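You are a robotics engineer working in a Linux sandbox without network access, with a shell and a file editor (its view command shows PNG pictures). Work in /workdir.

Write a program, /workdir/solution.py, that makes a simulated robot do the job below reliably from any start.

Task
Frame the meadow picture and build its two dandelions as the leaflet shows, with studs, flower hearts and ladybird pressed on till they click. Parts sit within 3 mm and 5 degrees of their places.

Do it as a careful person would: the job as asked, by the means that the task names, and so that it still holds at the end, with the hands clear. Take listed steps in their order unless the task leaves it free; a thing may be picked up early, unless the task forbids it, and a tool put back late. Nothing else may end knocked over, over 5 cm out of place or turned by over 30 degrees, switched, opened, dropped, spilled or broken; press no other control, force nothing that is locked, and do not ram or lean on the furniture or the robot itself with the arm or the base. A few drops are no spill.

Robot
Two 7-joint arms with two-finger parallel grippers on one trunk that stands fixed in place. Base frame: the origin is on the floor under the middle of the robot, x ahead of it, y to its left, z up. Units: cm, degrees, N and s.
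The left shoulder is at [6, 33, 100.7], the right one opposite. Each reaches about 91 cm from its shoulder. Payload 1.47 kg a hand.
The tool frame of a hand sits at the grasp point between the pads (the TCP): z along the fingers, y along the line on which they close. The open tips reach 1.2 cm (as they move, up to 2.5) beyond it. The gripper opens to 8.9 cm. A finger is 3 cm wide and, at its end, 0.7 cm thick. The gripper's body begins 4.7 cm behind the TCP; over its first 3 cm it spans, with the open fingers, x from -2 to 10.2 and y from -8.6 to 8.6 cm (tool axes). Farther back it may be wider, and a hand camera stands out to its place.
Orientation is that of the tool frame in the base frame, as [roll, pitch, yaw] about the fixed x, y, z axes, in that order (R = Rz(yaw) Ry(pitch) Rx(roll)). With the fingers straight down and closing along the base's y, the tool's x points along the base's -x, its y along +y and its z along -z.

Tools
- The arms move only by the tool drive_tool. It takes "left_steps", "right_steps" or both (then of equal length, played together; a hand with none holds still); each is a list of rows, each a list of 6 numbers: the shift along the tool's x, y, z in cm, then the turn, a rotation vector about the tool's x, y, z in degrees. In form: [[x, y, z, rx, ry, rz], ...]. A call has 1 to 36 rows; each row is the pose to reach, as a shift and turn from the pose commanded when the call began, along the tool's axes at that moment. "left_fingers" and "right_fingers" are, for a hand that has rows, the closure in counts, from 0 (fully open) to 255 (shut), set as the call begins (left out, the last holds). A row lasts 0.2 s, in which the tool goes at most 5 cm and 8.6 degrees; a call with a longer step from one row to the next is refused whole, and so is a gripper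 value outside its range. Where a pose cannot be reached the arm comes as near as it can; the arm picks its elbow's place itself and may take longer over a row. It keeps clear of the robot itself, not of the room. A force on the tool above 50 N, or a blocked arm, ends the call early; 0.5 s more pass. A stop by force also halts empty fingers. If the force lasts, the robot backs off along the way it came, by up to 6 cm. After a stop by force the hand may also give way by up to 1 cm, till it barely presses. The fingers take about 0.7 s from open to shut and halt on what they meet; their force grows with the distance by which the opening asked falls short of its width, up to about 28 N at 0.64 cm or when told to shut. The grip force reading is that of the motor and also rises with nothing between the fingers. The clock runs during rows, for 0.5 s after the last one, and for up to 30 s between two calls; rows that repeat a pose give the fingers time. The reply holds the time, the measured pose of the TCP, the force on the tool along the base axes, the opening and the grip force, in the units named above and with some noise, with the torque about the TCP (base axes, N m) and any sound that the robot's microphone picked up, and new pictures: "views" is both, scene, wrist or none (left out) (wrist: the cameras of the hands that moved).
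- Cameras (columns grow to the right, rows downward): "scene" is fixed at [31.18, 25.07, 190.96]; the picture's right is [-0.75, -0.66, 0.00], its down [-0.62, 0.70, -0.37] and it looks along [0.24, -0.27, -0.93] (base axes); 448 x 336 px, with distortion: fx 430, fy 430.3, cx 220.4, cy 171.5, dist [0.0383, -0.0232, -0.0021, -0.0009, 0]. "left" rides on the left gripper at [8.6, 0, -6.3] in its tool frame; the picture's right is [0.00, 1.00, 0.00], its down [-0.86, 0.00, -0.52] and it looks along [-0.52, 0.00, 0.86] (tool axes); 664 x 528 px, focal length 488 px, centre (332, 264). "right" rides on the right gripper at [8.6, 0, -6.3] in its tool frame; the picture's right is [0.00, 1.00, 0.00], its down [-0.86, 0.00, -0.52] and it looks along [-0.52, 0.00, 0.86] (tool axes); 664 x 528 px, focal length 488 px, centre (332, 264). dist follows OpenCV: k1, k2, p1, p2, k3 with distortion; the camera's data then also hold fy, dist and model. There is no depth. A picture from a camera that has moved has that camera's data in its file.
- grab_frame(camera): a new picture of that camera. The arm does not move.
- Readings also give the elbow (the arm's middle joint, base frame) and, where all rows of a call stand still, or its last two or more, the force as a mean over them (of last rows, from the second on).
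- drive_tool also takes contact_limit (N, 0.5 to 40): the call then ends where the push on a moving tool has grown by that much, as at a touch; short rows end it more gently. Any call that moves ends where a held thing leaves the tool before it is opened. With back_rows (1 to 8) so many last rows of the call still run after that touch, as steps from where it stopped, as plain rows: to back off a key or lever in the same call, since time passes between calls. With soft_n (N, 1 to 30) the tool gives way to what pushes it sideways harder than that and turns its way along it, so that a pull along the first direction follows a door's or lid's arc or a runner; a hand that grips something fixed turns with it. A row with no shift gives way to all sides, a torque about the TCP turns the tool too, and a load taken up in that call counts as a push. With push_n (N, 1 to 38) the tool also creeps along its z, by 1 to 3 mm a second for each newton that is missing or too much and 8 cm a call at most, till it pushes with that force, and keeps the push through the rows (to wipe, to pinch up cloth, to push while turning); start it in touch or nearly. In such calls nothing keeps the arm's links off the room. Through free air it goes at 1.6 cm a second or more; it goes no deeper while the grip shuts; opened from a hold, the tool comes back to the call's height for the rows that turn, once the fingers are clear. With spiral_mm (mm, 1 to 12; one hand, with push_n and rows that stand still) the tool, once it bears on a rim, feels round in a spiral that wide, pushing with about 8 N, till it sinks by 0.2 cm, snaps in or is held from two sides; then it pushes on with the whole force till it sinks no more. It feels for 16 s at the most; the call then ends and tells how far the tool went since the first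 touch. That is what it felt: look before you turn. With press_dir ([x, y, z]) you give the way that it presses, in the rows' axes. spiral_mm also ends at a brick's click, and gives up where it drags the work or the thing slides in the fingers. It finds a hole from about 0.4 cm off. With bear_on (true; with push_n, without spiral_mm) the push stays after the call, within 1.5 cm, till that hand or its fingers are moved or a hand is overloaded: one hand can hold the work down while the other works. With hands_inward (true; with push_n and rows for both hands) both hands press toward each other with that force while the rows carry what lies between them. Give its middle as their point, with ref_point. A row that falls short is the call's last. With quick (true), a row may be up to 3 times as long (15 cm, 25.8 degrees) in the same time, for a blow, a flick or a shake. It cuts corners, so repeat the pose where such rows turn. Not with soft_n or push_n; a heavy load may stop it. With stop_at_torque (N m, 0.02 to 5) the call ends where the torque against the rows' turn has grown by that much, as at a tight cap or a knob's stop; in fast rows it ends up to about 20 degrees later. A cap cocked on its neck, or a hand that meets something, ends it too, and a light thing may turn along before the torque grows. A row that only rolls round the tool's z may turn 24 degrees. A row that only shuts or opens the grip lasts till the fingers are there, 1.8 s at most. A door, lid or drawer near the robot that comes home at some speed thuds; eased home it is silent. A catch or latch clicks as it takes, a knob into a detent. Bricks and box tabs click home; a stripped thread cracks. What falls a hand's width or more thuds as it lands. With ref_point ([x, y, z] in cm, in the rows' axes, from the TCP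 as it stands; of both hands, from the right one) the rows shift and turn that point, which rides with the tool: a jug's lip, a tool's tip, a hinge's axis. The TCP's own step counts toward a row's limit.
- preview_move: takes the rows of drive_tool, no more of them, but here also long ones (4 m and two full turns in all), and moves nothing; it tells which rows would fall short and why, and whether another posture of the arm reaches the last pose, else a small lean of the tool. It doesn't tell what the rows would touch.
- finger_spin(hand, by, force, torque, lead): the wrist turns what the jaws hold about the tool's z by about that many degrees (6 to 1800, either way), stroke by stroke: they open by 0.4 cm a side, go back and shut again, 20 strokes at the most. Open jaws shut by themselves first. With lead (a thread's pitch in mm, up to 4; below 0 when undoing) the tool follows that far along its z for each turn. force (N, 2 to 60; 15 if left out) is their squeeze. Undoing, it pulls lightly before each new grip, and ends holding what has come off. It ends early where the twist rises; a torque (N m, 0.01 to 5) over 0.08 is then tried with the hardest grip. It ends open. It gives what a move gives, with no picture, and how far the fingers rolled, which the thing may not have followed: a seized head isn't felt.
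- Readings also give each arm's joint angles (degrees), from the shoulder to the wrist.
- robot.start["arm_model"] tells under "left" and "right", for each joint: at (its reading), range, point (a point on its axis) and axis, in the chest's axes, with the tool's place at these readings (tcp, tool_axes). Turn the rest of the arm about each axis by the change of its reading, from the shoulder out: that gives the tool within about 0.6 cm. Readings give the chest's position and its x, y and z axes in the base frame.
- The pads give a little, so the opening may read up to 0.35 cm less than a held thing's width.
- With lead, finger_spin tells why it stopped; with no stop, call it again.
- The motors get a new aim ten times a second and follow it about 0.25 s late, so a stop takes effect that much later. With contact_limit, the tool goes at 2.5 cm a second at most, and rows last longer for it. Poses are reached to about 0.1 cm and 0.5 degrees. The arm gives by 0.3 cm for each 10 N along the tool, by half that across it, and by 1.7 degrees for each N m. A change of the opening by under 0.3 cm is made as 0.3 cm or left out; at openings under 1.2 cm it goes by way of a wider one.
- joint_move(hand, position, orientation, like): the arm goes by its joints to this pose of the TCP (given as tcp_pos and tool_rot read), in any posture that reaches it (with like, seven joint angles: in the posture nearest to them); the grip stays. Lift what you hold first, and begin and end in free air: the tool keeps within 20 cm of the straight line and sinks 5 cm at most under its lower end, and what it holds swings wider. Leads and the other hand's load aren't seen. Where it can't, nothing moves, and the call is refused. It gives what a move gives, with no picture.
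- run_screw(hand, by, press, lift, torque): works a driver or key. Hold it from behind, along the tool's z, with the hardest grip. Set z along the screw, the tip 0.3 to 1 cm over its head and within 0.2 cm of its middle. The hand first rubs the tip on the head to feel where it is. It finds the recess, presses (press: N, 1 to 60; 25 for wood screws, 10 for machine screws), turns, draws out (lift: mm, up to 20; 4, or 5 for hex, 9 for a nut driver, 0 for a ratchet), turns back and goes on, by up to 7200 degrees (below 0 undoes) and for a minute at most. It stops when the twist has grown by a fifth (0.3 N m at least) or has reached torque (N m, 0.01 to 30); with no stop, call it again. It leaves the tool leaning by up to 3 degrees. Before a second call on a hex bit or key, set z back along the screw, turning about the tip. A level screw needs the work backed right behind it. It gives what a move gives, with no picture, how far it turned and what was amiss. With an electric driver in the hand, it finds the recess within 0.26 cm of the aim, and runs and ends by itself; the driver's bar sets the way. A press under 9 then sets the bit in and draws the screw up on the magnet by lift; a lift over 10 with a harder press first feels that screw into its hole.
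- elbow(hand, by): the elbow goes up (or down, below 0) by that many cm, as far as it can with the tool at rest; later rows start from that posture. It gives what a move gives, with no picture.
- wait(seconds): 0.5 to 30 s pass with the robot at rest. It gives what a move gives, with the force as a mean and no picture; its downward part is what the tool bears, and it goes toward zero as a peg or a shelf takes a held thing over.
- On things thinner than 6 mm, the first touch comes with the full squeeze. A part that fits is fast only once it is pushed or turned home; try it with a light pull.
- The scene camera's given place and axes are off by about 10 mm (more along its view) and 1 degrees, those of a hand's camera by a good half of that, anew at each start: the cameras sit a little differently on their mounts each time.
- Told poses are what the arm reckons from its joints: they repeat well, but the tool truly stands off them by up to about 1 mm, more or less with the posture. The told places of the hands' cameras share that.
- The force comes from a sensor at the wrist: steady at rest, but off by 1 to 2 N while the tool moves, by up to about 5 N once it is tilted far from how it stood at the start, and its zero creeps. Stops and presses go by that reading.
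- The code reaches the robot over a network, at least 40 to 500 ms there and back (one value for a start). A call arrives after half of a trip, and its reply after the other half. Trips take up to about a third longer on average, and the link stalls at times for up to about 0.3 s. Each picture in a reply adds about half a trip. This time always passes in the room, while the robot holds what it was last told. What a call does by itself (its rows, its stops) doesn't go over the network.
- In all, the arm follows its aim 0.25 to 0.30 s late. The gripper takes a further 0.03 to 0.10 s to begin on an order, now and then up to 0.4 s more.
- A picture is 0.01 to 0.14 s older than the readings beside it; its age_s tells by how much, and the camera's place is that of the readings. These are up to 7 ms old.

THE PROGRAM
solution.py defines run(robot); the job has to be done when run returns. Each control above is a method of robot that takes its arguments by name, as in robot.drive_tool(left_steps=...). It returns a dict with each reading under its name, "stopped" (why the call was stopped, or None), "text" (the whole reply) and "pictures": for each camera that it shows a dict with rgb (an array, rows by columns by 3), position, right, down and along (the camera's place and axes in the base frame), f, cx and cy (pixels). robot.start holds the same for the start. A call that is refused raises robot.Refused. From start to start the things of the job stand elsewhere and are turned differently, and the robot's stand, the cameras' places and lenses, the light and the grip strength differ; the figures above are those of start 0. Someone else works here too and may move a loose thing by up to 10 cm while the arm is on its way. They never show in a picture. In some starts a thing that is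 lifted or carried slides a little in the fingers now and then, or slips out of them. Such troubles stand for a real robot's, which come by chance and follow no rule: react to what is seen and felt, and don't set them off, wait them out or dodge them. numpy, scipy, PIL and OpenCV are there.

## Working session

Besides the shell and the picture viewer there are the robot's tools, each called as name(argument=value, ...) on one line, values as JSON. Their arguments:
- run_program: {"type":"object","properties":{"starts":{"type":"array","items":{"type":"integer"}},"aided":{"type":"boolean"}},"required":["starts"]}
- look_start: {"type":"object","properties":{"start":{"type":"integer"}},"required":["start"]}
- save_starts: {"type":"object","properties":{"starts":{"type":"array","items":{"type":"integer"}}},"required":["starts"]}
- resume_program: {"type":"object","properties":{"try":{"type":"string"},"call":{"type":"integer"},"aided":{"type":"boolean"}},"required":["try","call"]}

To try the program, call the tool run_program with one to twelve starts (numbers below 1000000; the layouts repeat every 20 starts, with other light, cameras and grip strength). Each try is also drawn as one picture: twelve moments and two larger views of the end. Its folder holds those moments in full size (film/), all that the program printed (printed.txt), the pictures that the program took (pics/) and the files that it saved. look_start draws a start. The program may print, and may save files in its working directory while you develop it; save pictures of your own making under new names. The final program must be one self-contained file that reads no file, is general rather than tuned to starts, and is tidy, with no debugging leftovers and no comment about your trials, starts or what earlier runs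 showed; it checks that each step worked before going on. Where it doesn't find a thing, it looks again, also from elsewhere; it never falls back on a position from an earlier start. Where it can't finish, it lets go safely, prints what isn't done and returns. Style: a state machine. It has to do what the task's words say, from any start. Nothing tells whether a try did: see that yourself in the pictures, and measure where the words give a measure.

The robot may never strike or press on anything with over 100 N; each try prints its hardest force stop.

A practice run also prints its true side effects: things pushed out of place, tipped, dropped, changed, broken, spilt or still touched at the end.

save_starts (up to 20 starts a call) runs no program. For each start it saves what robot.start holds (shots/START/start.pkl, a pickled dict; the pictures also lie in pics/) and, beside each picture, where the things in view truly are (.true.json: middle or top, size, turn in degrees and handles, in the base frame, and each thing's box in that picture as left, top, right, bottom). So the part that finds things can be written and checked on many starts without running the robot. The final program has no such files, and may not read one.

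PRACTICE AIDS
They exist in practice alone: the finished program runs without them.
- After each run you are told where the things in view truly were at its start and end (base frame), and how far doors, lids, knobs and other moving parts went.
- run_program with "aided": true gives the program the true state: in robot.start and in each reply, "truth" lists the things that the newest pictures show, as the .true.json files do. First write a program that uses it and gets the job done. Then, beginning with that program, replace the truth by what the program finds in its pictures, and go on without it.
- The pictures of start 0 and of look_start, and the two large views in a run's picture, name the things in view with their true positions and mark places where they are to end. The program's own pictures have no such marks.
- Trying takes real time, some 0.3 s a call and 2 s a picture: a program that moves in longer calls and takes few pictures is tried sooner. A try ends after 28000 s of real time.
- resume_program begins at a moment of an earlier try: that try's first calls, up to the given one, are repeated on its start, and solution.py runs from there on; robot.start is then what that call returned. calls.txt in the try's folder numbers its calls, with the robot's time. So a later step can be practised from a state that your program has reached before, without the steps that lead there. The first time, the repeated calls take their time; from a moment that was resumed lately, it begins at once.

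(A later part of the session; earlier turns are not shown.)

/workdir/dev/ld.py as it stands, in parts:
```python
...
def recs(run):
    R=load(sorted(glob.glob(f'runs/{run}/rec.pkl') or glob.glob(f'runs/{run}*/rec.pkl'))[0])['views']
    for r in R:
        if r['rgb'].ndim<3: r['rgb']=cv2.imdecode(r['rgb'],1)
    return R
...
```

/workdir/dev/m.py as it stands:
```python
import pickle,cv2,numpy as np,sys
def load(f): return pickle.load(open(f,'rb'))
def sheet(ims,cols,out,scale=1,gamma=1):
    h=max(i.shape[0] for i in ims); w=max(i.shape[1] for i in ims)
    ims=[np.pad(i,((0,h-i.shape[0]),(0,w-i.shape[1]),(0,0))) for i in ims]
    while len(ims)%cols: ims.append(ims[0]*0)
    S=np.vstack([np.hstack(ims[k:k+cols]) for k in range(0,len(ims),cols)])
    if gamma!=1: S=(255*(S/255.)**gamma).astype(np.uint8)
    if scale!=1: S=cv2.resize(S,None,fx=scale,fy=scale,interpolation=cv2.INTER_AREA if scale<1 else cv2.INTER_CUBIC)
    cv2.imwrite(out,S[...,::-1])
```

run_program(starts=[28,29,30,31,32,33,34,35])

```text
start 28: the program ran to its end; ended at 925 s after 482 calls; force stops 0; side effects: none; picture: runs/039_start28/film.png
truly, at the start (base frame, cm): long frame rail middle [42.3, 6.6, 74.9], turned 92.0 degrees; short frame rail middle [62.9, -16.0, 74.9], turned 3.0 degrees; long frame rail middle [48.2, -0.6, 74.9], turned -90.0 degrees; short frame rail middle [67.8, -34.4, 74.9], turned 125.0 degrees; calyx middle [40.7, 42.5, 74.4], turned -26.0 degrees; wide petal ring middle [67.5, 30.5, 74.4], turned -61.0 degrees; small petal ring middle [60.6, 31.6, 74.4], turned -175.0 degrees; calyx middle [78.0, 34.7, 74.4], turned 161.0 degrees; wide petal ring middle [65.2, 20.0, 74.4], turned 138.0 degrees; small petal ring middle [57.2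, 40.8, 74.4], turned 77.0 degrees; corner stud middle [35.8, 14.3, 74.7], turned -108.0 degrees; corner stud middle [42.1, -28.2, 74.7], turned -37.0 degrees; corner stud middle [41.2, -21.0, 74.7], turned -109.0 degrees; corner stud middle [51.5, -23.5, 74.7], turned 111.0 degrees; flower heart middle [57.6, 22.3, 74.7], turned -123.0 degrees; flower heart middle [51.6, 34.1, 74.7], turned -77.0 degrees
truly, at the end (base frame, cm): long frame rail middle [70.1, 1.2, 76.1], turned -91.0 degrees; short frame rail middle [61.3, -10.5, 76.1], turned 0.0 degrees; long frame rail middle [52.8, 1.4, 76.1], turned -91.0 degrees; short frame rail middle [61.5, 12.9, 76.1], turned 180.0 degrees; calyx middle [64.4, -1.8, 76.1], turned -57.0 degrees; wide petal ring middle [63.7, 6.3, 77.0], turned -92.0 degrees; small petal ring middle [63.7, 6.3, 77.9], turned 154.0 degrees; calyx middle [63.7, 6.4, 76.1], turned 131.0 degrees; wide petal ring middle [64.4, -1.8, 77.0], turned 107.0 degrees; small petal ring middle [64.3, -1.9, 77.9], turned 31.0 degrees; corner stud middle [52.8, 13.0, 77.7], turned -113.0 degrees; corner stud middle [70.2, 12.8, 77.7], turned -8.0 degrees; corner stud middle [70.0, -10.6, 77.7], turned -79.0 degrees; corner stud middle [52.6, -10.4, 77.7], turned 126.0 degrees; flower heart middle [63.7, 6.4, 79.2], turned 72.0 degrees; flower heart middle [64.4, -1.8, 79.2], turned -166.0 degrees
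PICK: the fingers hold 1.59 cm, not a short rail [call 133 pic 37]
    spiral [0.28] [0.14, 0.1, 0.24] stud [call 225 pic 58]
The picture is finished. [call 482 pic 112]
END calls 482 pics 112 t 925.2 real 722 MB 306 [call 482 pic 112]

start 29: the program ran to its end; ended at 895 s after 482 calls; force stops 0; side effects: none; picture: runs/039_start29/film.png
truly, at the start (base frame, cm): long frame rail middle [40.1, 2.6, 74.9], turned -88.0 degrees; short frame rail middle [59.5, -22.7, 74.9], turned -3.0 degrees; long frame rail middle [45.9, 0.9, 74.9], turned -88.0 degrees; short frame rail middle [62.2, -27.8, 74.9], turned 0.0 degrees; calyx middle [74.2, 14.5, 74.4], turned -83.0 degrees; wide petal ring middle [44.3, 20.6, 74.4], turned 7.0 degrees; small petal ring middle [77.8, 21.5, 74.4], turned -150.0 degrees; calyx middle [57.2, 18.7, 74.4], turned 41.0 degrees; wide petal ring middle [48.2, 31.1, 74.4], turned 38.0 degrees; small petal ring middle [59.2, 37.6, 74.4], turned -17.0 degrees; corner stud middle [42.8, -15.1, 74.7], turned -26.0 degrees; corner stud middle [45.4, -38.6, 74.7], turned -101.0 degrees; corner stud middle [52.3, -34.0, 74.7], turned 102.0 degrees; corner stud middle [49.1, -30.0, 74.7], turned -89.0 degrees; flower heart middle [66.1, 32.0, 74.7], turned -44.0 degrees; flower heart middle [64.0, 15.6, 74.7], turned -61.0 degrees
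truly, at the end (base frame, cm): long frame rail middle [70.1, -3.8, 76.1], turned 90.0 degrees; short frame rail middle [61.4, -15.4, 76.1], turned 0.0 degrees; long frame rail middle [52.8, -3.6, 76.1], turned -90.0 degrees; short frame rail middle [61.5, 7.9, 76.1], turned 180.0 degrees; calyx middle [64.4, -6.7, 76.1], turned -100.0 degrees; wide petal ring middle [63.6, 1.5, 77.0], turned -9.0 degrees; small petal ring middle [63.6, 1.5, 77.9], turned 179.0 degrees; calyx middle [63.6, 1.5, 76.1], turned 26.0 degrees; wide petal ring middle [64.4, -6.7, 77.0], turned 8.0 degrees; small petal ring middle [64.4, -6.8, 77.9], turned -62.0 degrees; corner stud middle [52.7, -15.4, 77.7], turned -26.0 degrees; corner stud middle [70.2, 7.9, 77.7], turned -55.0 degrees; corner stud middle [52.8, 8.0, 77.7], turned 147.0 degrees; corner stud middle [70.1, -15.5, 77.7], turned -75.0 degrees; flower heart middle [63.7, 1.4, 79.2], turned 136.0 degrees; flower heart middle [64.4, -6.8, 79.2], turned 44.0 degrees
SEARCH | call 71 pic 22 t 172 ['short rail'] [call 71 pic 22]
The picture is finished. [call 482 pic 113]
END calls 482 pics 113 t 895.0 real 684 MB 312 [call 482 pic 113]

start 30: the program ran to its end; ended at 861 s after 461 calls; force stops 0; side effects: none; picture: runs/039_start30/film.png
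truly, at the start (base frame, cm): long frame rail middle [40.1, -6.8, 74.9], turned -92.0 degrees; short frame rail middle [50.1, -31.7, 74.9], turned 93.0 degrees; long frame rail middle [47.0, -1.7, 74.9], turned -95.0 degrees; short frame rail middle [71.0, -35.7, 74.9], turned 21.0 degrees; calyx middle [63.8, 24.7, 74.4], turned 164.0 degrees; wide petal ring middle [42.5, 28.5, 74.4], turned -83.0 degrees; small petal ring middle [67.0, 15.9, 74.4], turned -158.0 degrees; calyx middle [61.0, 36.3, 74.4], turned 18.0 degrees; wide petal ring middle [55.4, 19.9, 74.4], turned 80.0 degrees; small petal ring middle [47.5, 16.9, 74.4], turned -12.0 degrees; corner stud middle [61.0, -43.3, 74.7], turned 41.0 degrees; corner stud middle [43.2, -31.2, 74.7], turned 88.0 degrees; corner stud middle [50.5, -47.3, 74.7], turned -25.0 degrees; corner stud middle [45.4, -43.5, 74.7], turned -148.0 degrees; flower heart middle [39.7, 20.2, 74.7], turned 12.0 degrees; flower heart middle [56.7, 29.0, 74.7], turned -82.0 degrees
truly, at the end (base frame, cm): long frame rail middle [70.2, -3.8, 76.1], turned 90.0 degrees; short frame rail middle [61.5, -15.3, 76.1], turned 180.0 degrees; long frame rail middle [53.0, -3.6, 76.1], turned -90.0 degrees; short frame rail middle [61.7, 8.0, 76.1], turned 180.0 degrees; calyx middle [63.8, 1.4, 76.1], turned 134.0 degrees; wide petal ring middle [63.7, 1.4, 77.0], turned -113.0 degrees; small petal ring middle [63.7, 1.4, 77.9], turned -173.0 degrees; calyx middle [64.5, -6.7, 76.1], turned 3.0 degrees; wide petal ring middle [64.6, -6.8, 77.0], turned 49.0 degrees; small petal ring middle [64.5, -6.7, 77.9], turned -28.0 degrees; corner stud middle [70.2, -15.5, 77.7], turned 71.0 degrees; corner stud middle [52.8, -15.3, 77.7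], turned 103.0 degrees; corner stud middle [70.3, 7.9, 77.7], turned 34.0 degrees; corner stud middle [52.9, 8.1, 77.7], turned -89.0 degrees; flower heart middle [63.8, 1.5, 79.2], turned -64.0 degrees; flower heart middle [64.5, -6.7, 79.2], turned -172.0 degrees
    spiral [-0.07, 0.09] [-0.0, -0.06, 0.0] long rail [call 84 pic 26]
    spiral [0.21, -0.04] [0.0, -0.17, -0.06] short rail [call 136 pic 39]
    spiral [-0.01, -0.02] [0.11, -0.03, -0.16] short rail [call 159 pic 45]
The picture is finished. [call 461 pic 109]
END calls 461 pics 109 t 861.2 real 669 MB 305 [call 461 pic 109]

start 31: the program ran to its end; ended at 889 s after 473 calls; force stops 0; side effects: none; picture: runs/039_start31/film.png
truly, at the start (base frame, cm): long frame rail middle [45.5, -8.4, 74.9], turned -82.0 degrees; short frame rail middle [66.1, -47.7, 74.9], turned 72.0 degrees; long frame rail middle [53.4, -11.0, 74.9], turned -90.0 degrees; short frame rail middle [65.1, -32.8, 74.9], turned 4.0 degrees; calyx middle [53.3, 16.5, 74.4], turned 98.0 degrees; wide petal ring middle [83.4, 16.8, 74.4], turned 98.0 degrees; small petal ring middle [61.9, 11.1, 74.4], turned -173.0 degrees; calyx middle [71.3, 22.7, 74.4], turned 69.0 degrees; wide petal ring middle [46.8, 28.7, 74.4], turned 174.0 degrees; small petal ring middle [75.1, 11.5, 74.4], turned -95.0 degrees; corner stud middle [70.6, -25.3, 74.7], turned 144.0 degrees; corner stud middle [54.7, -52.3, 74.7], turned -100.0 degrees; corner stud middle [56.2, -42.7, 74.7], turned -30.0 degrees; corner stud middle [47.6, -29.3, 74.7], turned -161.0 degrees; flower heart middle [63.6, 26.9, 74.7], turned 29.0 degrees; flower heart middle [64.1, 16.5, 74.7], turned -85.0 degrees
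truly, at the end (base frame, cm): long frame rail middle [75.3, -8.5, 76.1], turned 90.0 degrees; short frame rail middle [66.6, 3.2, 76.1], turned 180.0 degrees; long frame rail middle [58.0, -8.4, 76.1], turned -90.0 degrees; short frame rail middle [66.6, -20.2, 76.1], turned 0.0 degrees; calyx middle [68.8, -3.3, 76.1], turned 99.0 degrees; wide petal ring middle [68.8, -3.3, 77.0], turned 83.0 degrees; small petal ring middle [68.7, -3.3, 77.9], turned 172.0 degrees; calyx middle [69.6, -11.5, 76.1], turned 69.0 degrees; wide petal ring middle [69.5, -11.5, 77.0], turned 143.0 degrees; small petal ring middle [69.6, -11.5, 77.9], turned -110.0 degrees; corner stud middle [75.3, -20.2, 77.7], turned 143.0 degrees; corner stud middle [75.3, 3.2, 77.7], turned -43.0 degrees; corner stud middle [57.9, 3.2, 77.7], turned 12.0 degrees; corner stud middle [57.9, -20.2, 77.7], turned -146.0 degrees; flower heart middle [68.8, -3.3, 79.2], turned 29.0 degrees; flower heart middle [69.6, -11.5, 79.2], turned -116.0 degrees
    spiral [-0.13, -0.02] [-0.15, -0.03, -0.12] short rail [call 142 pic 40]
    spiral [0.12] [0.03, -0.06, 0.11] stud [call 208 pic 56]
The picture is finished. [call 473 pic 112]
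END calls 473 pics 112 t 888.9 real 694 MB 310 [call 473 pic 112]

start 32: the program ran to its end; ended at 883 s after 507 calls; force stops 0; side effects: none; picture: runs/039_start32/film.png
truly, at the start (base frame, cm): long frame rail middle [41.5, -12.1, 74.9], turned -85.0 degrees; short frame rail middle [60.7, -32.2, 74.9], turned 11.0 degrees; long frame rail middle [47.0, -14.4, 74.9], turned -90.0 degrees; short frame rail middle [68.4, -43.6, 74.9], turned 173.0 degrees; calyx middle [51.4, 13.8, 74.4], turned 174.0 degrees; wide petal ring middle [71.6, 14.5, 74.4], turned -130.0 degrees; small petal ring middle [45.2, 23.9, 74.4], turned -132.0 degrees; calyx middle [61.2, 11.6, 74.4], turned -63.0 degrees; wide petal ring middle [65.5, 24.6, 74.4], turned -110.0 degrees; small petal ring middle [47.8, 4.1, 74.4], turned 81.0 degrees; corner stud middle [48.4, -49.1, 74.7], turned 39.0 degrees; corner stud middle [52.5, -39.2, 74.7], turned -132.0 degrees; corner stud middle [37.2, -36.8, 74.7], turned -84.0 degrees; corner stud middle [47.2, -53.5, 74.7], turned -129.0 degrees; flower heart middle [84.1, 11.4, 74.7], turned -133.0 degrees; flower heart middle [35.8, -5.4, 74.7], turned 141.0 degrees
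truly, at the end (base frame, cm): long frame rail middle [70.3, -13.6, 76.1], turned -90.0 degrees; short frame rail middle [61.6, -25.2, 76.1], turned 0.0 degrees; long frame rail middle [53.0, -13.5, 76.1], turned -90.0 degrees; short frame rail middle [61.6, -1.8, 76.1], turned -180.0 degrees; calyx middle [64.6, -16.5, 76.1], turned 145.0 degrees; wide petal ring middle [63.8, -8.4, 77.0], turned -146.0 degrees; small petal ring middle [63.8, -8.3, 77.9], turned -162.0 degrees; calyx middle [63.8, -8.4, 76.1], turned -92.0 degrees; wide petal ring middle [64.6, -16.5, 77.0], turned -140.0 degrees; small petal ring middle [64.5, -16.6, 77.9], turned 50.0 degrees; corner stud middle [70.3, -25.2, 77.7], turned 68.0 degrees; corner stud middle [52.9, -25.2, 77.7], turned -116.0 degrees; corner stud middle [52.9, -1.8, 77.7], turned -40.0 degrees; corner stud middle [70.3, -1.8, 77.7], turned -98.0 degrees; flower heart middle [63.8, -8.3, 79.2], turned 167.0 degrees; flower heart middle [64.6, -16.5, 79.2], turned 112.0 degrees
PICK: the long rail is not where it was [call 106 pic 29]
The picture is finished. [call 507 pic 112]
END calls 507 pics 112 t 883.2 real 662 MB 304 [call 507 pic 112]

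start 33: the program ran to its end; ended at 1030 s after 490 calls; force stops 0; side effects: none; picture: runs/039_start33/film.png
truly, at the start (base frame, cm): long frame rail middle [45.0, 10.2, 74.9], turned -100.0 degrees; short frame rail middle [69.8, -28.6, 74.9], turned 76.0 degrees; long frame rail middle [52.9, -2.0, 74.9], turned -92.0 degrees; short frame rail middle [53.8, -35.0, 74.9], turned 0.0 degrees; calyx middle [64.2, 21.1, 74.4], turned 151.0 degrees; wide petal ring middle [89.8, 33.0, 74.4], turned 128.0 degrees; small petal ring middle [54.4, 26.8, 74.4], turned -113.0 degrees; calyx middle [48.1, 35.8, 74.4], turned -77.0 degrees; wide petal ring middle [62.0, 30.4, 74.4], turned 11.0 degrees; small petal ring middle [44.5, 27.2, 74.4], turned 134.0 degrees; corner stud middle [69.0, -14.7, 74.7], turned 105.0 degrees; corner stud middle [43.8, -15.3, 74.7], turned -8.0 degrees; corner stud middle [46.4, -10.3, 74.7], turned -34.0 degrees; corner stud middle [55.7, -24.9, 74.7], turned 2.0 degrees; flower heart middle [72.2, 31.8, 74.7], turned 78.0 degrees; flower heart middle [66.7, 41.9, 74.7], turned 174.0 degrees
truly, at the end (base frame, cm): long frame rail middle [75.3, 1.4, 76.1], turned 90.0 degrees; short frame rail middle [66.6, -10.3, 76.1], turned -180.0 degrees; long frame rail middle [57.9, 1.5, 76.1], turned -90.0 degrees; short frame rail middle [66.5, 13.1, 76.1], turned -180.0 degrees; calyx middle [68.7, 6.6, 76.1], turned 136.0 degrees; wide petal ring middle [68.7, 6.6, 77.0], turned 100.0 degrees; small petal ring middle [68.7, 6.6, 77.9], turned -142.0 degrees; calyx middle [69.5, -1.6, 76.1], turned -92.0 degrees; wide petal ring middle [69.5, -1.6, 77.0], turned -19.0 degrees; small petal ring middle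 [69.5, -1.6, 77.9], turned 104.0 degrees; corner stud middle [75.3, -10.3, 77.7], turned 106.0 degrees; corner stud middle [57.8, 13.1, 77.7], turned 7.0 degrees; corner stud middle [57.9, -10.3, 77.7], turned -35.0 degrees; corner stud middle [75.2, 13.1, 77.7], turned 31.0 degrees; flower heart middle [68.7, 6.6, 79.2], turned -13.0 degrees; flower heart middle [69.5, -1.6, 79.2], turned -111.0 degrees
PICK: the fingers met something at the short rail [call 142 pic 39]
The picture is finished. [call 490 pic 112]
END calls 490 pics 112 t 1030.2 real 735 MB 305 [call 490 pic 112]

start 34: the program ran to its end; ended at 1505 s after 743 calls; force stops 0; side effects: none; picture: runs/039_start34/film.png
truly, at the start (base frame, cm): long frame rail middle [42.4, 3.6, 74.9], turned -92.0 degrees; short frame rail middle [61.5, -16.2, 74.9], turned -4.0 degrees; long frame rail middle [48.4, -0.7, 74.9], turned -89.0 degrees; short frame rail middle [60.4, -28.0, 74.9], turned 4.0 degrees; calyx middle [44.3, 27.5, 74.4], turned -14.0 degrees; wide petal ring middle [69.5, 24.6, 74.4], turned -120.0 degrees; small petal ring middle [85.5, 27.0, 74.4], turned -160.0 degrees; calyx middle [62.0, 38.5, 74.4], turned 49.0 degrees; wide petal ring middle [43.2, 38.6, 74.4], turned 132.0 degrees; small petal ring middle [77.1, 31.8, 74.4], turned 149.0 degrees; corner stud middle [37.5, -7.5, 74.7], turned -150.0 degrees; corner stud middle [39.7, -19.9, 74.7], turned 58.0 degrees; corner stud middle [42.1, -39.5, 74.7], turned 74.0 degrees; corner stud middle [41.2, -15.8, 74.7], turned 153.0 degrees; flower heart middle [60.1, 21.4, 74.7], turned 143.0 degrees; flower heart middle [35.6, 23.8, 74.7], turned 165.0 degrees
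truly, at the end (base frame, cm): long frame rail middle [70.8, 1.7, 76.1], turned 90.0 degrees; short frame rail middle [62.1, -10.0, 76.1], turned 0.0 degrees; long frame rail middle [53.5, 1.7, 76.1], turned -90.0 degrees; short frame rail middle [62.1, 13.4, 76.1], turned 180.0 degrees; calyx middle [64.3, 6.9, 76.1], turned -36.0 degrees; wide petal ring middle [64.3, 6.9, 77.0], turned -135.0 degrees; small petal ring middle [64.3, 6.9, 77.9], turned -176.0 degrees; calyx middle [65.2, -1.3, 76.1], turned 34.0 degrees; wide petal ring middle [65.2, -1.3, 77.0], turned 87.0 degrees; small petal ring middle [65.2, -1.3, 77.9], turned 120.0 degrees; corner stud middle [53.4, 13.4, 77.7], turned -151.0 degrees; corner stud middle [70.8, -10.0, 77.7], turned 102.0 degrees; corner stud middle [70.8, 13.4, 77.7], turned 164.0 degrees; corner stud middle [53.4, -10.0, 77.7], turned 153.0 degrees; flower heart middle [64.3, 6.9, 79.2], turned -111.0 degrees; flower heart middle [65.1, -1.3, 79.2], turned -47.0 degrees
l [call 126 pic 37]
    spiral [0.01, -0.0] [-0.04, -0.01, -0.12] short rail [call 148 pic 43]
    # 286 drive_tool stopped in row 16 (left hand): the held thing left the tool; the commanded pose is now the measured one [] [call 286 pic 70]
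INSERT: stopped in row 16 (left hand): the held thing left the tool; the commanded pose is now the measured one [call 286 pic 70]
    LOST [64.06, 6.83, 77.69] calyx [call 288 pic 70]
    # 437 joint_move stopped (left hand): the held thing left the tool; the commanded pose is now the measured one [] [call 437 pic 104]
ALIGN: stopped (left hand): the held thing left the tool; the commanded pose is now the measured one [call 437 pic 104]
    LOST [44.04, 16.54, 80.98] brown heart [call 439 pic 104]
    FOUND [41.01, 13.99, 74.88] 179.26 True brown heart [call 451 pic 109]
    LOST [41.97, 13.01, 73.98] brown heart [call 466 pic 109]
    FOUND [41.86, 13.2, 75.0] 91.38 True brown heart [call 481 pic 114]
    LOST [42.01, 12.99, 73.98] brown heart [call 496 pic 114]
    FOUND [42.04, 13.15, 74.72] 0.0 False brown heart [call 511 pic 119]
    # 545 joint_move stopped (left hand): the held thing left the tool; the commanded pose is now the measured one [] [call 545 pic 127]
ALIGN: stopped (left hand): the held thing left the tool; the commanded pose is now the measured one [call 545 pic 127]
    LOST [51.71, -14.21, 80.74] ladybird [call 547 pic 127]
    FOUND [49.69, -4.35, 74.98] 137.05 True ladybird [call 564 pic 132]
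    LOST [43.95, -5.0, 74.02] ladybird [call 579 pic 132]
    FOUND [42.75, -4.28, 74.87] 0.0 False ladybird [call 594 pic 137]
    # 606 joint_move stopped (right hand): the held thing left the tool; the commanded pose is now the measured one [] [call 606 pic 140]
ALIGN: stopped (right hand): the held thing left the tool; the commanded pose is now the measured one [call 606 pic 140]
    LOST [55.77, -5.62, 80.99] ladybird [call 608 pic 140]
    FOUND [59.51, -4.26, 76.94] 45.06 True ladybird [call 620 pic 145]
    LOST [57.99, -19.08, 74.02] ladybird [call 631 pic 145]
    FOUND [57.98, -19.07, 74.87] 178.35 True ladybird [call 643 pic 150]
    LOST [50.02, -21.03, 74.02] ladybird [call 658 pic 150]
    FOUND [49.97, -21.2, 75.08] 87.3 True ladybird [call 673 pic 155]
    LOST [50.01, -21.01, 73.98] ladybird [call 694 pic 155]
    FOUND [49.56, -21.06, 74.87] 0.0 False ladybird [call 715 pic 160]
The picture is finished. [call 743 pic 167]
END calls 743 pics 167 t 1504.4 real 1046 MB 519 [call 743 pic 167]

start 35: the program ran to its end; ended at 1059 s after 553 calls; force stops 0; side effects: none; picture: runs/039_start35/film.png
truly, at the start (base frame, cm): long frame rail middle [46.6, 2.2, 74.9], turned -89.0 degrees; short frame rail middle [66.2, -17.1, 74.9], turned 5.0 degrees; long frame rail middle [52.9, -0.7, 74.9], turned -92.0 degrees; short frame rail middle [70.3, -31.4, 74.9], turned 130.0 degrees; calyx middle [48.8, 32.6, 74.4], turned -28.0 degrees; wide petal ring middle [67.0, 30.1, 74.4], turned -162.0 degrees; small petal ring middle [56.6, 23.3, 74.4], turned -89.0 degrees; calyx middle [86.7, 30.9, 74.4], turned -112.0 degrees; wide petal ring middle [69.3, 20.9, 74.4], turned -133.0 degrees; small petal ring middle [43.6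, 24.9, 74.4], turned 160.0 degrees; corner stud middle [58.1, -27.9, 74.7], turned 19.0 degrees; corner stud middle [54.0, -31.4, 74.7], turned 163.0 degrees; corner stud middle [44.1, -36.1, 74.7], turned 144.0 degrees; corner stud middle [54.2, -22.0, 74.7], turned 30.0 degrees; flower heart middle [55.4, 36.2, 74.7], turned -34.0 degrees; flower heart middle [41.3, 11.6, 74.7], turned 9.0 degrees
truly, at the end (base frame, cm): long frame rail middle [75.2, 1.4, 76.1], turned -90.0 degrees; short frame rail middle [66.5, -10.2, 76.1], turned 0.0 degrees; long frame rail middle [57.9, 1.5, 76.1], turned -90.0 degrees; short frame rail middle [66.6, 13.1, 76.1], turned 180.0 degrees; calyx middle [68.7, 6.6, 76.1], turned -72.0 degrees; wide petal ring middle [68.7, 6.6, 77.0], turned -178.0 degrees; small petal ring middle [68.7, 6.6, 77.9], turned -88.0 degrees; calyx middle [69.5, -1.6, 76.1], turned -120.0 degrees; wide petal ring middle [69.5, -1.5, 77.0], turned -148.0 degrees; small petal ring middle [69.5, -1.5, 77.9], turned 145.0 degrees; corner stud middle [75.2, -10.3, 77.7], turned 33.0 degrees; corner stud middle [57.9, 13.2, 77.7], turned -152.0 degrees; corner stud middle [73.9, 13.0, 77.7], turned -120.0 degrees; corner stud middle [57.8, -10.2, 77.7], turned 45.0 degrees; flower heart middle [68.8, 6.7, 79.2], turned -51.0 degrees; flower heart middle [69.5, -1.5, 79.2], turned 9.0 degrees
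PICK: the fingers met something at the long rail [call 91 pic 27]
    spiral [0.93] [-0.03, -0.17, 0.92] stud [call 289 pic 68]
INSERT: the stud did not go onto its peg [call 289 pic 68]
    spiral [0.24] [-1.01, -0.39, 0.19] stud [call 297 pic 71]
PICK: the yellow heart does not lie between the fingers as it should [call 446 pic 102]
ALIGN: the yellow heart does not sit in the fingers as it should [call 459 pic 105]
ALIGN: the yellow heart does not sit in the fingers as it should [call 462 pic 106]
ALIGN: the yellow heart does not sit in the fingers as it should [call 465 pic 107]
ALIGN: the yellow heart does not sit in the fingers as it should [call 468 pic 108]
SET_ASIDE | call 469 pic 108 t 920  [call 469 pic 108]
Not done: stud (far left corner) did not click [call 553 pic 127]
END calls 553 pics 127 t 1059.3 real 816 MB 306 [call 553 pic 127]
```

```bash
cd /workdir; grep -n -B16 -A36 "did not go onto" runs/039_start35/log.txt | cut -c1-260; grep -n -B3 -A40 "does not lie" runs/039_start35/log.txt | cut -c1-200; cat dev/sh.py dev/crop.py
```

```text
99-    width 1.87
100-    grip 0.98 [0.01, 0.01, 0.01] [0.0, -0.12, -0.0]
101-RELAY | call 257 pic 62 t 511 
102-    grip 1.0 [-0.0, -0.01, -0.0] [0.0, -0.1, -0.0]
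103-PICK stud [ 44. -19.] left wind 174 lean 0 cost 5.4 spot None | call 265 pic 63 t 529 real 451
104-    width 1.87
105-    grip 0.9 [0.02, 0.01, 0.02] [0.0, -0.42, 0.0]
106-    grip 1.0 [-0.0, 0.0, -0.01] [-0.0, -0.37, 0.0]
107-    board 0.8 [0.2, 0.29, -0.0] -1.62 bare 0.85 [-0.01, 0.06, 0.0] -0.09
108-    pegs 0.62 [-0.11, 0.03, 0.0]
109-    touch [0.01, -0.0, 0.98]
110-    grip 0.99 [0.0, -0.0, 0.0] [-0.0, -0.16, -0.0]
111-    insert [0.97] 0.85 False
112-    # 288 drive_tool None [('the left tool went since the first touch', [-0.08, -0.14, -0.05])]
113-    grip 0.91 [-0.01, 0.01, -0.02] [-0.0, 0.18, 0.0]
114-    spiral [0.93] [-0.03, -0.17, 0.92]
115:INSERT: the stud did not go onto its peg
116-RECOVER | call 289 pic 68 t 579 
117-    grip 0.98 [0.0, 0.0, 0.0] [-0.0, 0.14, 0.0]
118-    board 0.81 [0.0, 0.14, -0.06] 0.34 bare 0.67 [-0.02, 0.0, 0.0] -0.1
119-    pegs 0.71 [0.06, -0.06, 0.0]
120-    touch [0.03, -0.03, 1.02]
121-    grip 0.86 [-0.0, 0.01, -0.0] [-0.0, -0.02, -0.0]
122-    insert [1.02] 0.85 False
123-    # 296 drive_tool stopped in row 2 (left hand): it sank and bears again, or is held from two sides; the commanded pose is now the measured one [('the left tool went since the first touch', [-1.06, -0.36, -0.83])]
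124-    grip 0.77 [-0.03, -0.02, -0.05] [-0.0, -0.0, 0.0]
125-    spiral [0.24] [-1.01, -0.39, 0.19]
126-    board 0.84 [0.24, -0.05, -0.01] -0.97 bare 0.99 [-0.06, -0.02, 0.0] -0.09
127-    check stud (far left corner) 0.66 0.01 0.5
128-    press 20.0 False [0.12, -0.01, 0.01]
129-    press 28.0 False [0.29, -0.0, 0.0]
130-    press 36.0 False [0.88, -0.15, 0.03]
131-    board 0.89 [0.48, 0.09, 0.07] -2.32 bare 1.0 [-0.02, -0.01, 0.0] 0.17
132-    press 20.0 False [0.04, -0.03, 0.0]
133-    press 28.0 False [0.2, -0.01, -0.01]
134-    press 36.0 False [0.5, -0.09, 0.01]
135-PICK calyx [48.6 32.5] left wind 181 lean 0 cost 3.6 spot None | call 319 pic 73 t 654 real 547
136-    width 5.48
137-    grip 1.0 [0.01, 0.01, 0.01] [-0.0, -0.04, -0.0]
138-    grip 1.0 [0.0, 0.0, 0.0] [0.0, -0.08, -0.0]
139-    board 0.85 [0.27, 0.06, 0.03] -1.76 bare 0.95 [0.02, 0.02, 0.0] 0.25
140-    pegs 1.0 [0.02, 0.01, 0.0]
141-    touch [0.04, 0.02, -0.03]
142-    insert [-0.03] 3.55 False
143-    board 0.82 [0.04, -0.0, 0.05] -0.07 bare 0.99 [0.0, 0.01, 0.0] 0.07
144-    check calyx (left flower) 1.0 0.03 0.56
145-PICK calyx [86.4 30.8] left wind 152 lean 30 cost 2.4 spot [74. 33.] | call 337 pic 77 t 691 real 567
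146-    width 5.43
147-    grip 1.0 [0.03, 0.01, 0.04] [-0.0, -0.17, -0.0]
148-RELAY | call 346 pic 79 t 704 
149-    grip 1.0 [0.0, 0.0, 0.0] [0.0, -0.19, -0.0]
150-PICK calyx [74.  33.1] left wind 180 lean 0 cost 4.3 spot None | call 353 pic 80 t 721 real 582
151-    width 5.43
200-PICK yellow heart [55.3 36.1] left wind 176 lean 0 cost 4.0 spot None | call 437 pic 100 t 872 real 673
201-    width 1.96
202-    grip 0.52 [-0.02, 0.02, -0.04] [0.0, -0.34, 0.0]
203:PICK: the yellow heart does not lie between the fingers as it should
204-RECOVER | call 446 pic 102 t 888 
205-PICK yellow heart [55.3 36.1] left wind 206 lean 0 cost 4.1 spot None | call 448 pic 102 t 892 real 682
206-    width 1.96
207-    grip 0.7 [-0.0, 0.01, -0.01] [0.0, -0.28, -0.0]
208-    grip 0.54 [-0.03, -0.0, -0.05] [-0.0, -0.46, -0.0]
209-ALIGN: the yellow heart does not sit in the fingers as it should
210-RECOVER | call 459 pic 105 t 909 
211-    grip 0.51 [-0.03, -0.0, -0.05] [0.0, -0.31, -0.0]
212-ALIGN: the yellow heart does not sit in the fingers as it should
213-RECOVER | call 462 pic 106 t 912 
214-    grip 0.56 [-0.03, 0.0, -0.05] [0.0, -0.38, 0.0]
215-ALIGN: the yellow heart does not sit in the fingers as it should
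216-RECOVER | call 465 pic 107 t 915 
217-    grip 0.53 [-0.03, 0.0, -0.05] [-0.0, -0.43, 0.0]
218-ALIGN: the yellow heart does not sit in the fingers as it should
219-RECOVER | call 468 pic 108 t 918 
220-SET_ASIDE | call 469 pic 108 t 920 
221-RELAY | call 469 pic 108 t 920 
222-    grip 0.87 [-0.0, 0.0, -0.01] [-0.0, -0.15, 0.0]
223-PICK yellow heart [65.9 19. ] left wind 148 lean 0 cost 1.9 spot None | call 475 pic 109 t 933 real 711
224-    width 2.0
225-    grip 0.82 [0.01, 0.01, 0.01] [0.0, -0.31, 0.0]
226-    grip 0.89 [-0.0, -0.0, -0.01] [-0.0, -0.1, 0.0]
227-    board 0.88 [-0.06, -0.08, 0.05] -0.1 bare 0.96 [0.0, 0.03, 0.0] 0.12
228-    pegs 0.87 [0.01, 0.07, 0.0]
229-    touch [0.07, -0.07, 0.14]
230-    grip 0.68 [0.01, -0.0, 0.01] [-0.0, -0.13, 0.0]
231-    insert [0.14] 0.85 False
232-    board 0.81 [0.02, 0.01, 0.07] -0.04 bare 0.98 [-0.0, 0.01, 0.0] 0.0
233-    check yellow heart (left flower) 0.66 0.02 0.33
234-    press 20.0 True [0.05, -0.0, 0.11]
235-PICK brown heart [41.3 11.6] left wind 181 lean 0 cost 3.5 spot None | call 495 pic 114 t 966 real 741
236-    width 2.0
237-    grip 0.72 [0.01, -0.01, 0.01] [0.0, -0.59, 0.0]
238-    grip 0.84 [-0.0, 0.01, -0.01] [-0.0, -0.38, -0.0]
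239-    board 0.93 [0.05, -0.01, 0.07] -0.09 bare 0.99 [0.01, 0.02, 0.0] 0.1
240-    pegs 0.98 [-0.01, -0.01, 0.0]
241-    touch [0.07, -0.04, 0.14]
242-    grip 0.9 [-0.0, 0.0, -0.01] [0.0, -0.44, 0.0]
243-    insert [0.15] 0.85 False
# sh.py RUN i j k ... : sheet of recorded views with the known parts drawn
from ld import *
R=recs(sys.argv[1]); ims=[]
for k in map(int,sys.argv[2:]):
    r=R[k]
    if r['board'] is None: ims.append(r['rgb']); continue
    v,S=setup(r); im=draw(v,[(S.assembly,S.board)]+[(p.kind.shape,p.pose) for p in S.loose],gamma=.75)
    cv2.putText(im,f"{k} {r['state']} {r['kind']}",(5,20),0,.6,(255,255,0),2); ims.append(im)
while len(ims)%2 and len(ims)>1: ims.append(ims[0]*0)
cv2.imwrite('v/s1.png',(np.vstack([np.hstack(ims[i:i+2]) for i in range(0,len(ims),2)]) if len(ims)>1 else ims[0])[...,::-1])
# crop.py RUN half i j ... : centre crops
from ld import *
R=recs(sys.argv[1]); h=int(sys.argv[2]); ims=[]
for k in map(int,sys.argv[3:]):
    im=(255*(R[k]['rgb']/255.)**.8).astype(np.uint8)[max(0,235-h):235+h,332-h:332+h]; im=cv2.resize(im,(400,400),interpolation=cv2.INTER_CUBIC)
    cv2.putText(im,f"{k} {R[k]['kind']}",(5,20),0,.6,(255,0,255),2); ims.append(im)
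while len(ims)%4: ims.append(ims[0]*0)
cv2.imwrite('v/s1.png',np.vstack([np.hstack(ims[i:i+4]) for i in range(0,len(ims),4)])[...,::-1])
```

```bash
cd /workdir; export OMP_NUM_THREADS=1 OPENBLAS_NUM_THREADS=1; cat > dev/dbg.py <<'E'
# dbg.py RUN i j ... : sheet of the run's own debug pictures (or the plain ones)
from ld import *
R=recs(sys.argv[1]); ims=[]
for k in map(int,sys.argv[2:]):
    f=f'runs/{sys.argv[1]}/dbg_{k:03d}.jpg'
    im=cv2.imread(f)[...,::-1].copy() if os.path.exists(f) else (255*(R[k]['rgb']/255.)**.75).astype(np.uint8)
    cv2.putText(im,f"{k} {R[k]['state']} {R[k]['kind']}",(5,20),0,.6,(255,255,0),2); ims.append(im)
while len(ims)%2 and len(ims)>1: ims.append(ims[0]*0)
cv2.imwrite('v/s1.png',(np.vstack([np.hstack(ims[i:i+2]) for i in range(0,len(ims),2)]) if len(ims)>1 else ims[0])[...,::-1])
E
python3 dev/dbg.py 039_start35 65 66 68 69 71 72; sed -n 60,98p runs/039_start35/log.txt | cut -c1-160
```

```text
PICK stud [ 54.1 -22.1] right wind 182 lean 0 cost 1.8 spot None | call 173 pic 45 t 365 real 353
    width 1.85
    grip 0.89 [-0.01, -0.0, -0.01] [-0.0, -0.11, -0.0]
    grip 1.0 [-0.01, 0.01, -0.01] [-0.0, -0.28, -0.0]
    board 0.83 [-0.15, 0.0, -0.05] -0.01 bare 0.91 [-0.05, 0.01, 0.0] -0.1
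    pegs 1.0 [0.15, -0.0, 0.0]
    touch [0.05, 0.02, 0.19]
    grip 0.99 [0.0, -0.01, -0.0] [0.0, -0.27, -0.0]
    insert [0.21] 0.85 False
    board 0.96 [0.05, -0.04, -0.06] 0.03 bare 0.91 [-0.03, 0.02, 0.0] -0.05
    check stud (near right corner) 0.92 0.1 0.58
    press 20.0 True [0.07, 0.02, 0.04]
PICK stud [ 58.1 -27.9] right wind 174 lean 0 cost 2.8 spot None | call 195 pic 50 t 402 real 375
    width 1.85
    grip 1.0 [0.02, 0.01, 0.03] [0.0, 0.25, -0.0]
    grip 0.97 [-0.0, -0.01, -0.0] [-0.0, -0.07, 0.0]
    board 0.83 [0.18, 0.07, 0.01] -0.15 bare 0.94 [-0.04, 0.01, 0.0] 0.12
    pegs 1.0 [0.07, 0.0, 0.0]
    touch [0.05, 0.01, 0.15]
    grip 0.84 [-0.0, 0.0, -0.0] [0.0, -0.11, 0.0]
    insert [0.15] 0.85 False
    board 0.79 [0.04, -0.04, 0.02] -0.0 bare 0.98 [-0.06, 0.04, 0.0] 0.06
    check stud (far right corner) 1.0 0.15 0.69
    press 20.0 True [0.13, 0.03, 0.04]
PICK stud [ 54.  -31.4] right wind 178 lean 0 cost 5.7 spot None | call 218 pic 55 t 440 real 397
    width 1.85
    grip 1.0 [0.02, 0.0, 0.02] [0.0, 0.07, -0.0]
    grip 1.0 [-0.01, 0.0, -0.01] [0.0, -0.28, 0.0]
    board 0.79 [0.01, -0.18, 0.05] -0.31 bare 0.66 [0.04, 0.04, 0.0] 0.16
    pegs 1.0 [0.01, 0.03, 0.0]
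    touch [0.02, 0.05, 0.12]
    grip 0.95 [0.01, -0.0, 0.01] [0.0, 0.09, -0.0]
    insert [0.11] 0.85 False
    board 0.8 [-0.08, -0.04, 0.05] -0.11 bare 0.8 [-0.02, 0.06, 0.0] 0.35
    check stud (near left corner) 1.0 0.12 0.24
    press 20.0 False [0.05, 0.05, 0.05]
    press 28.0 False [0.26, 0.27, 0.04]
    press 36.0 True [0.7, 0.68, 0.04]
PICK stud [ 44.  -36.1] right wind 185 lean 0 cost 0.3 spot [ 44. -19.] | call 246 pic 60 t 493 real 432
```

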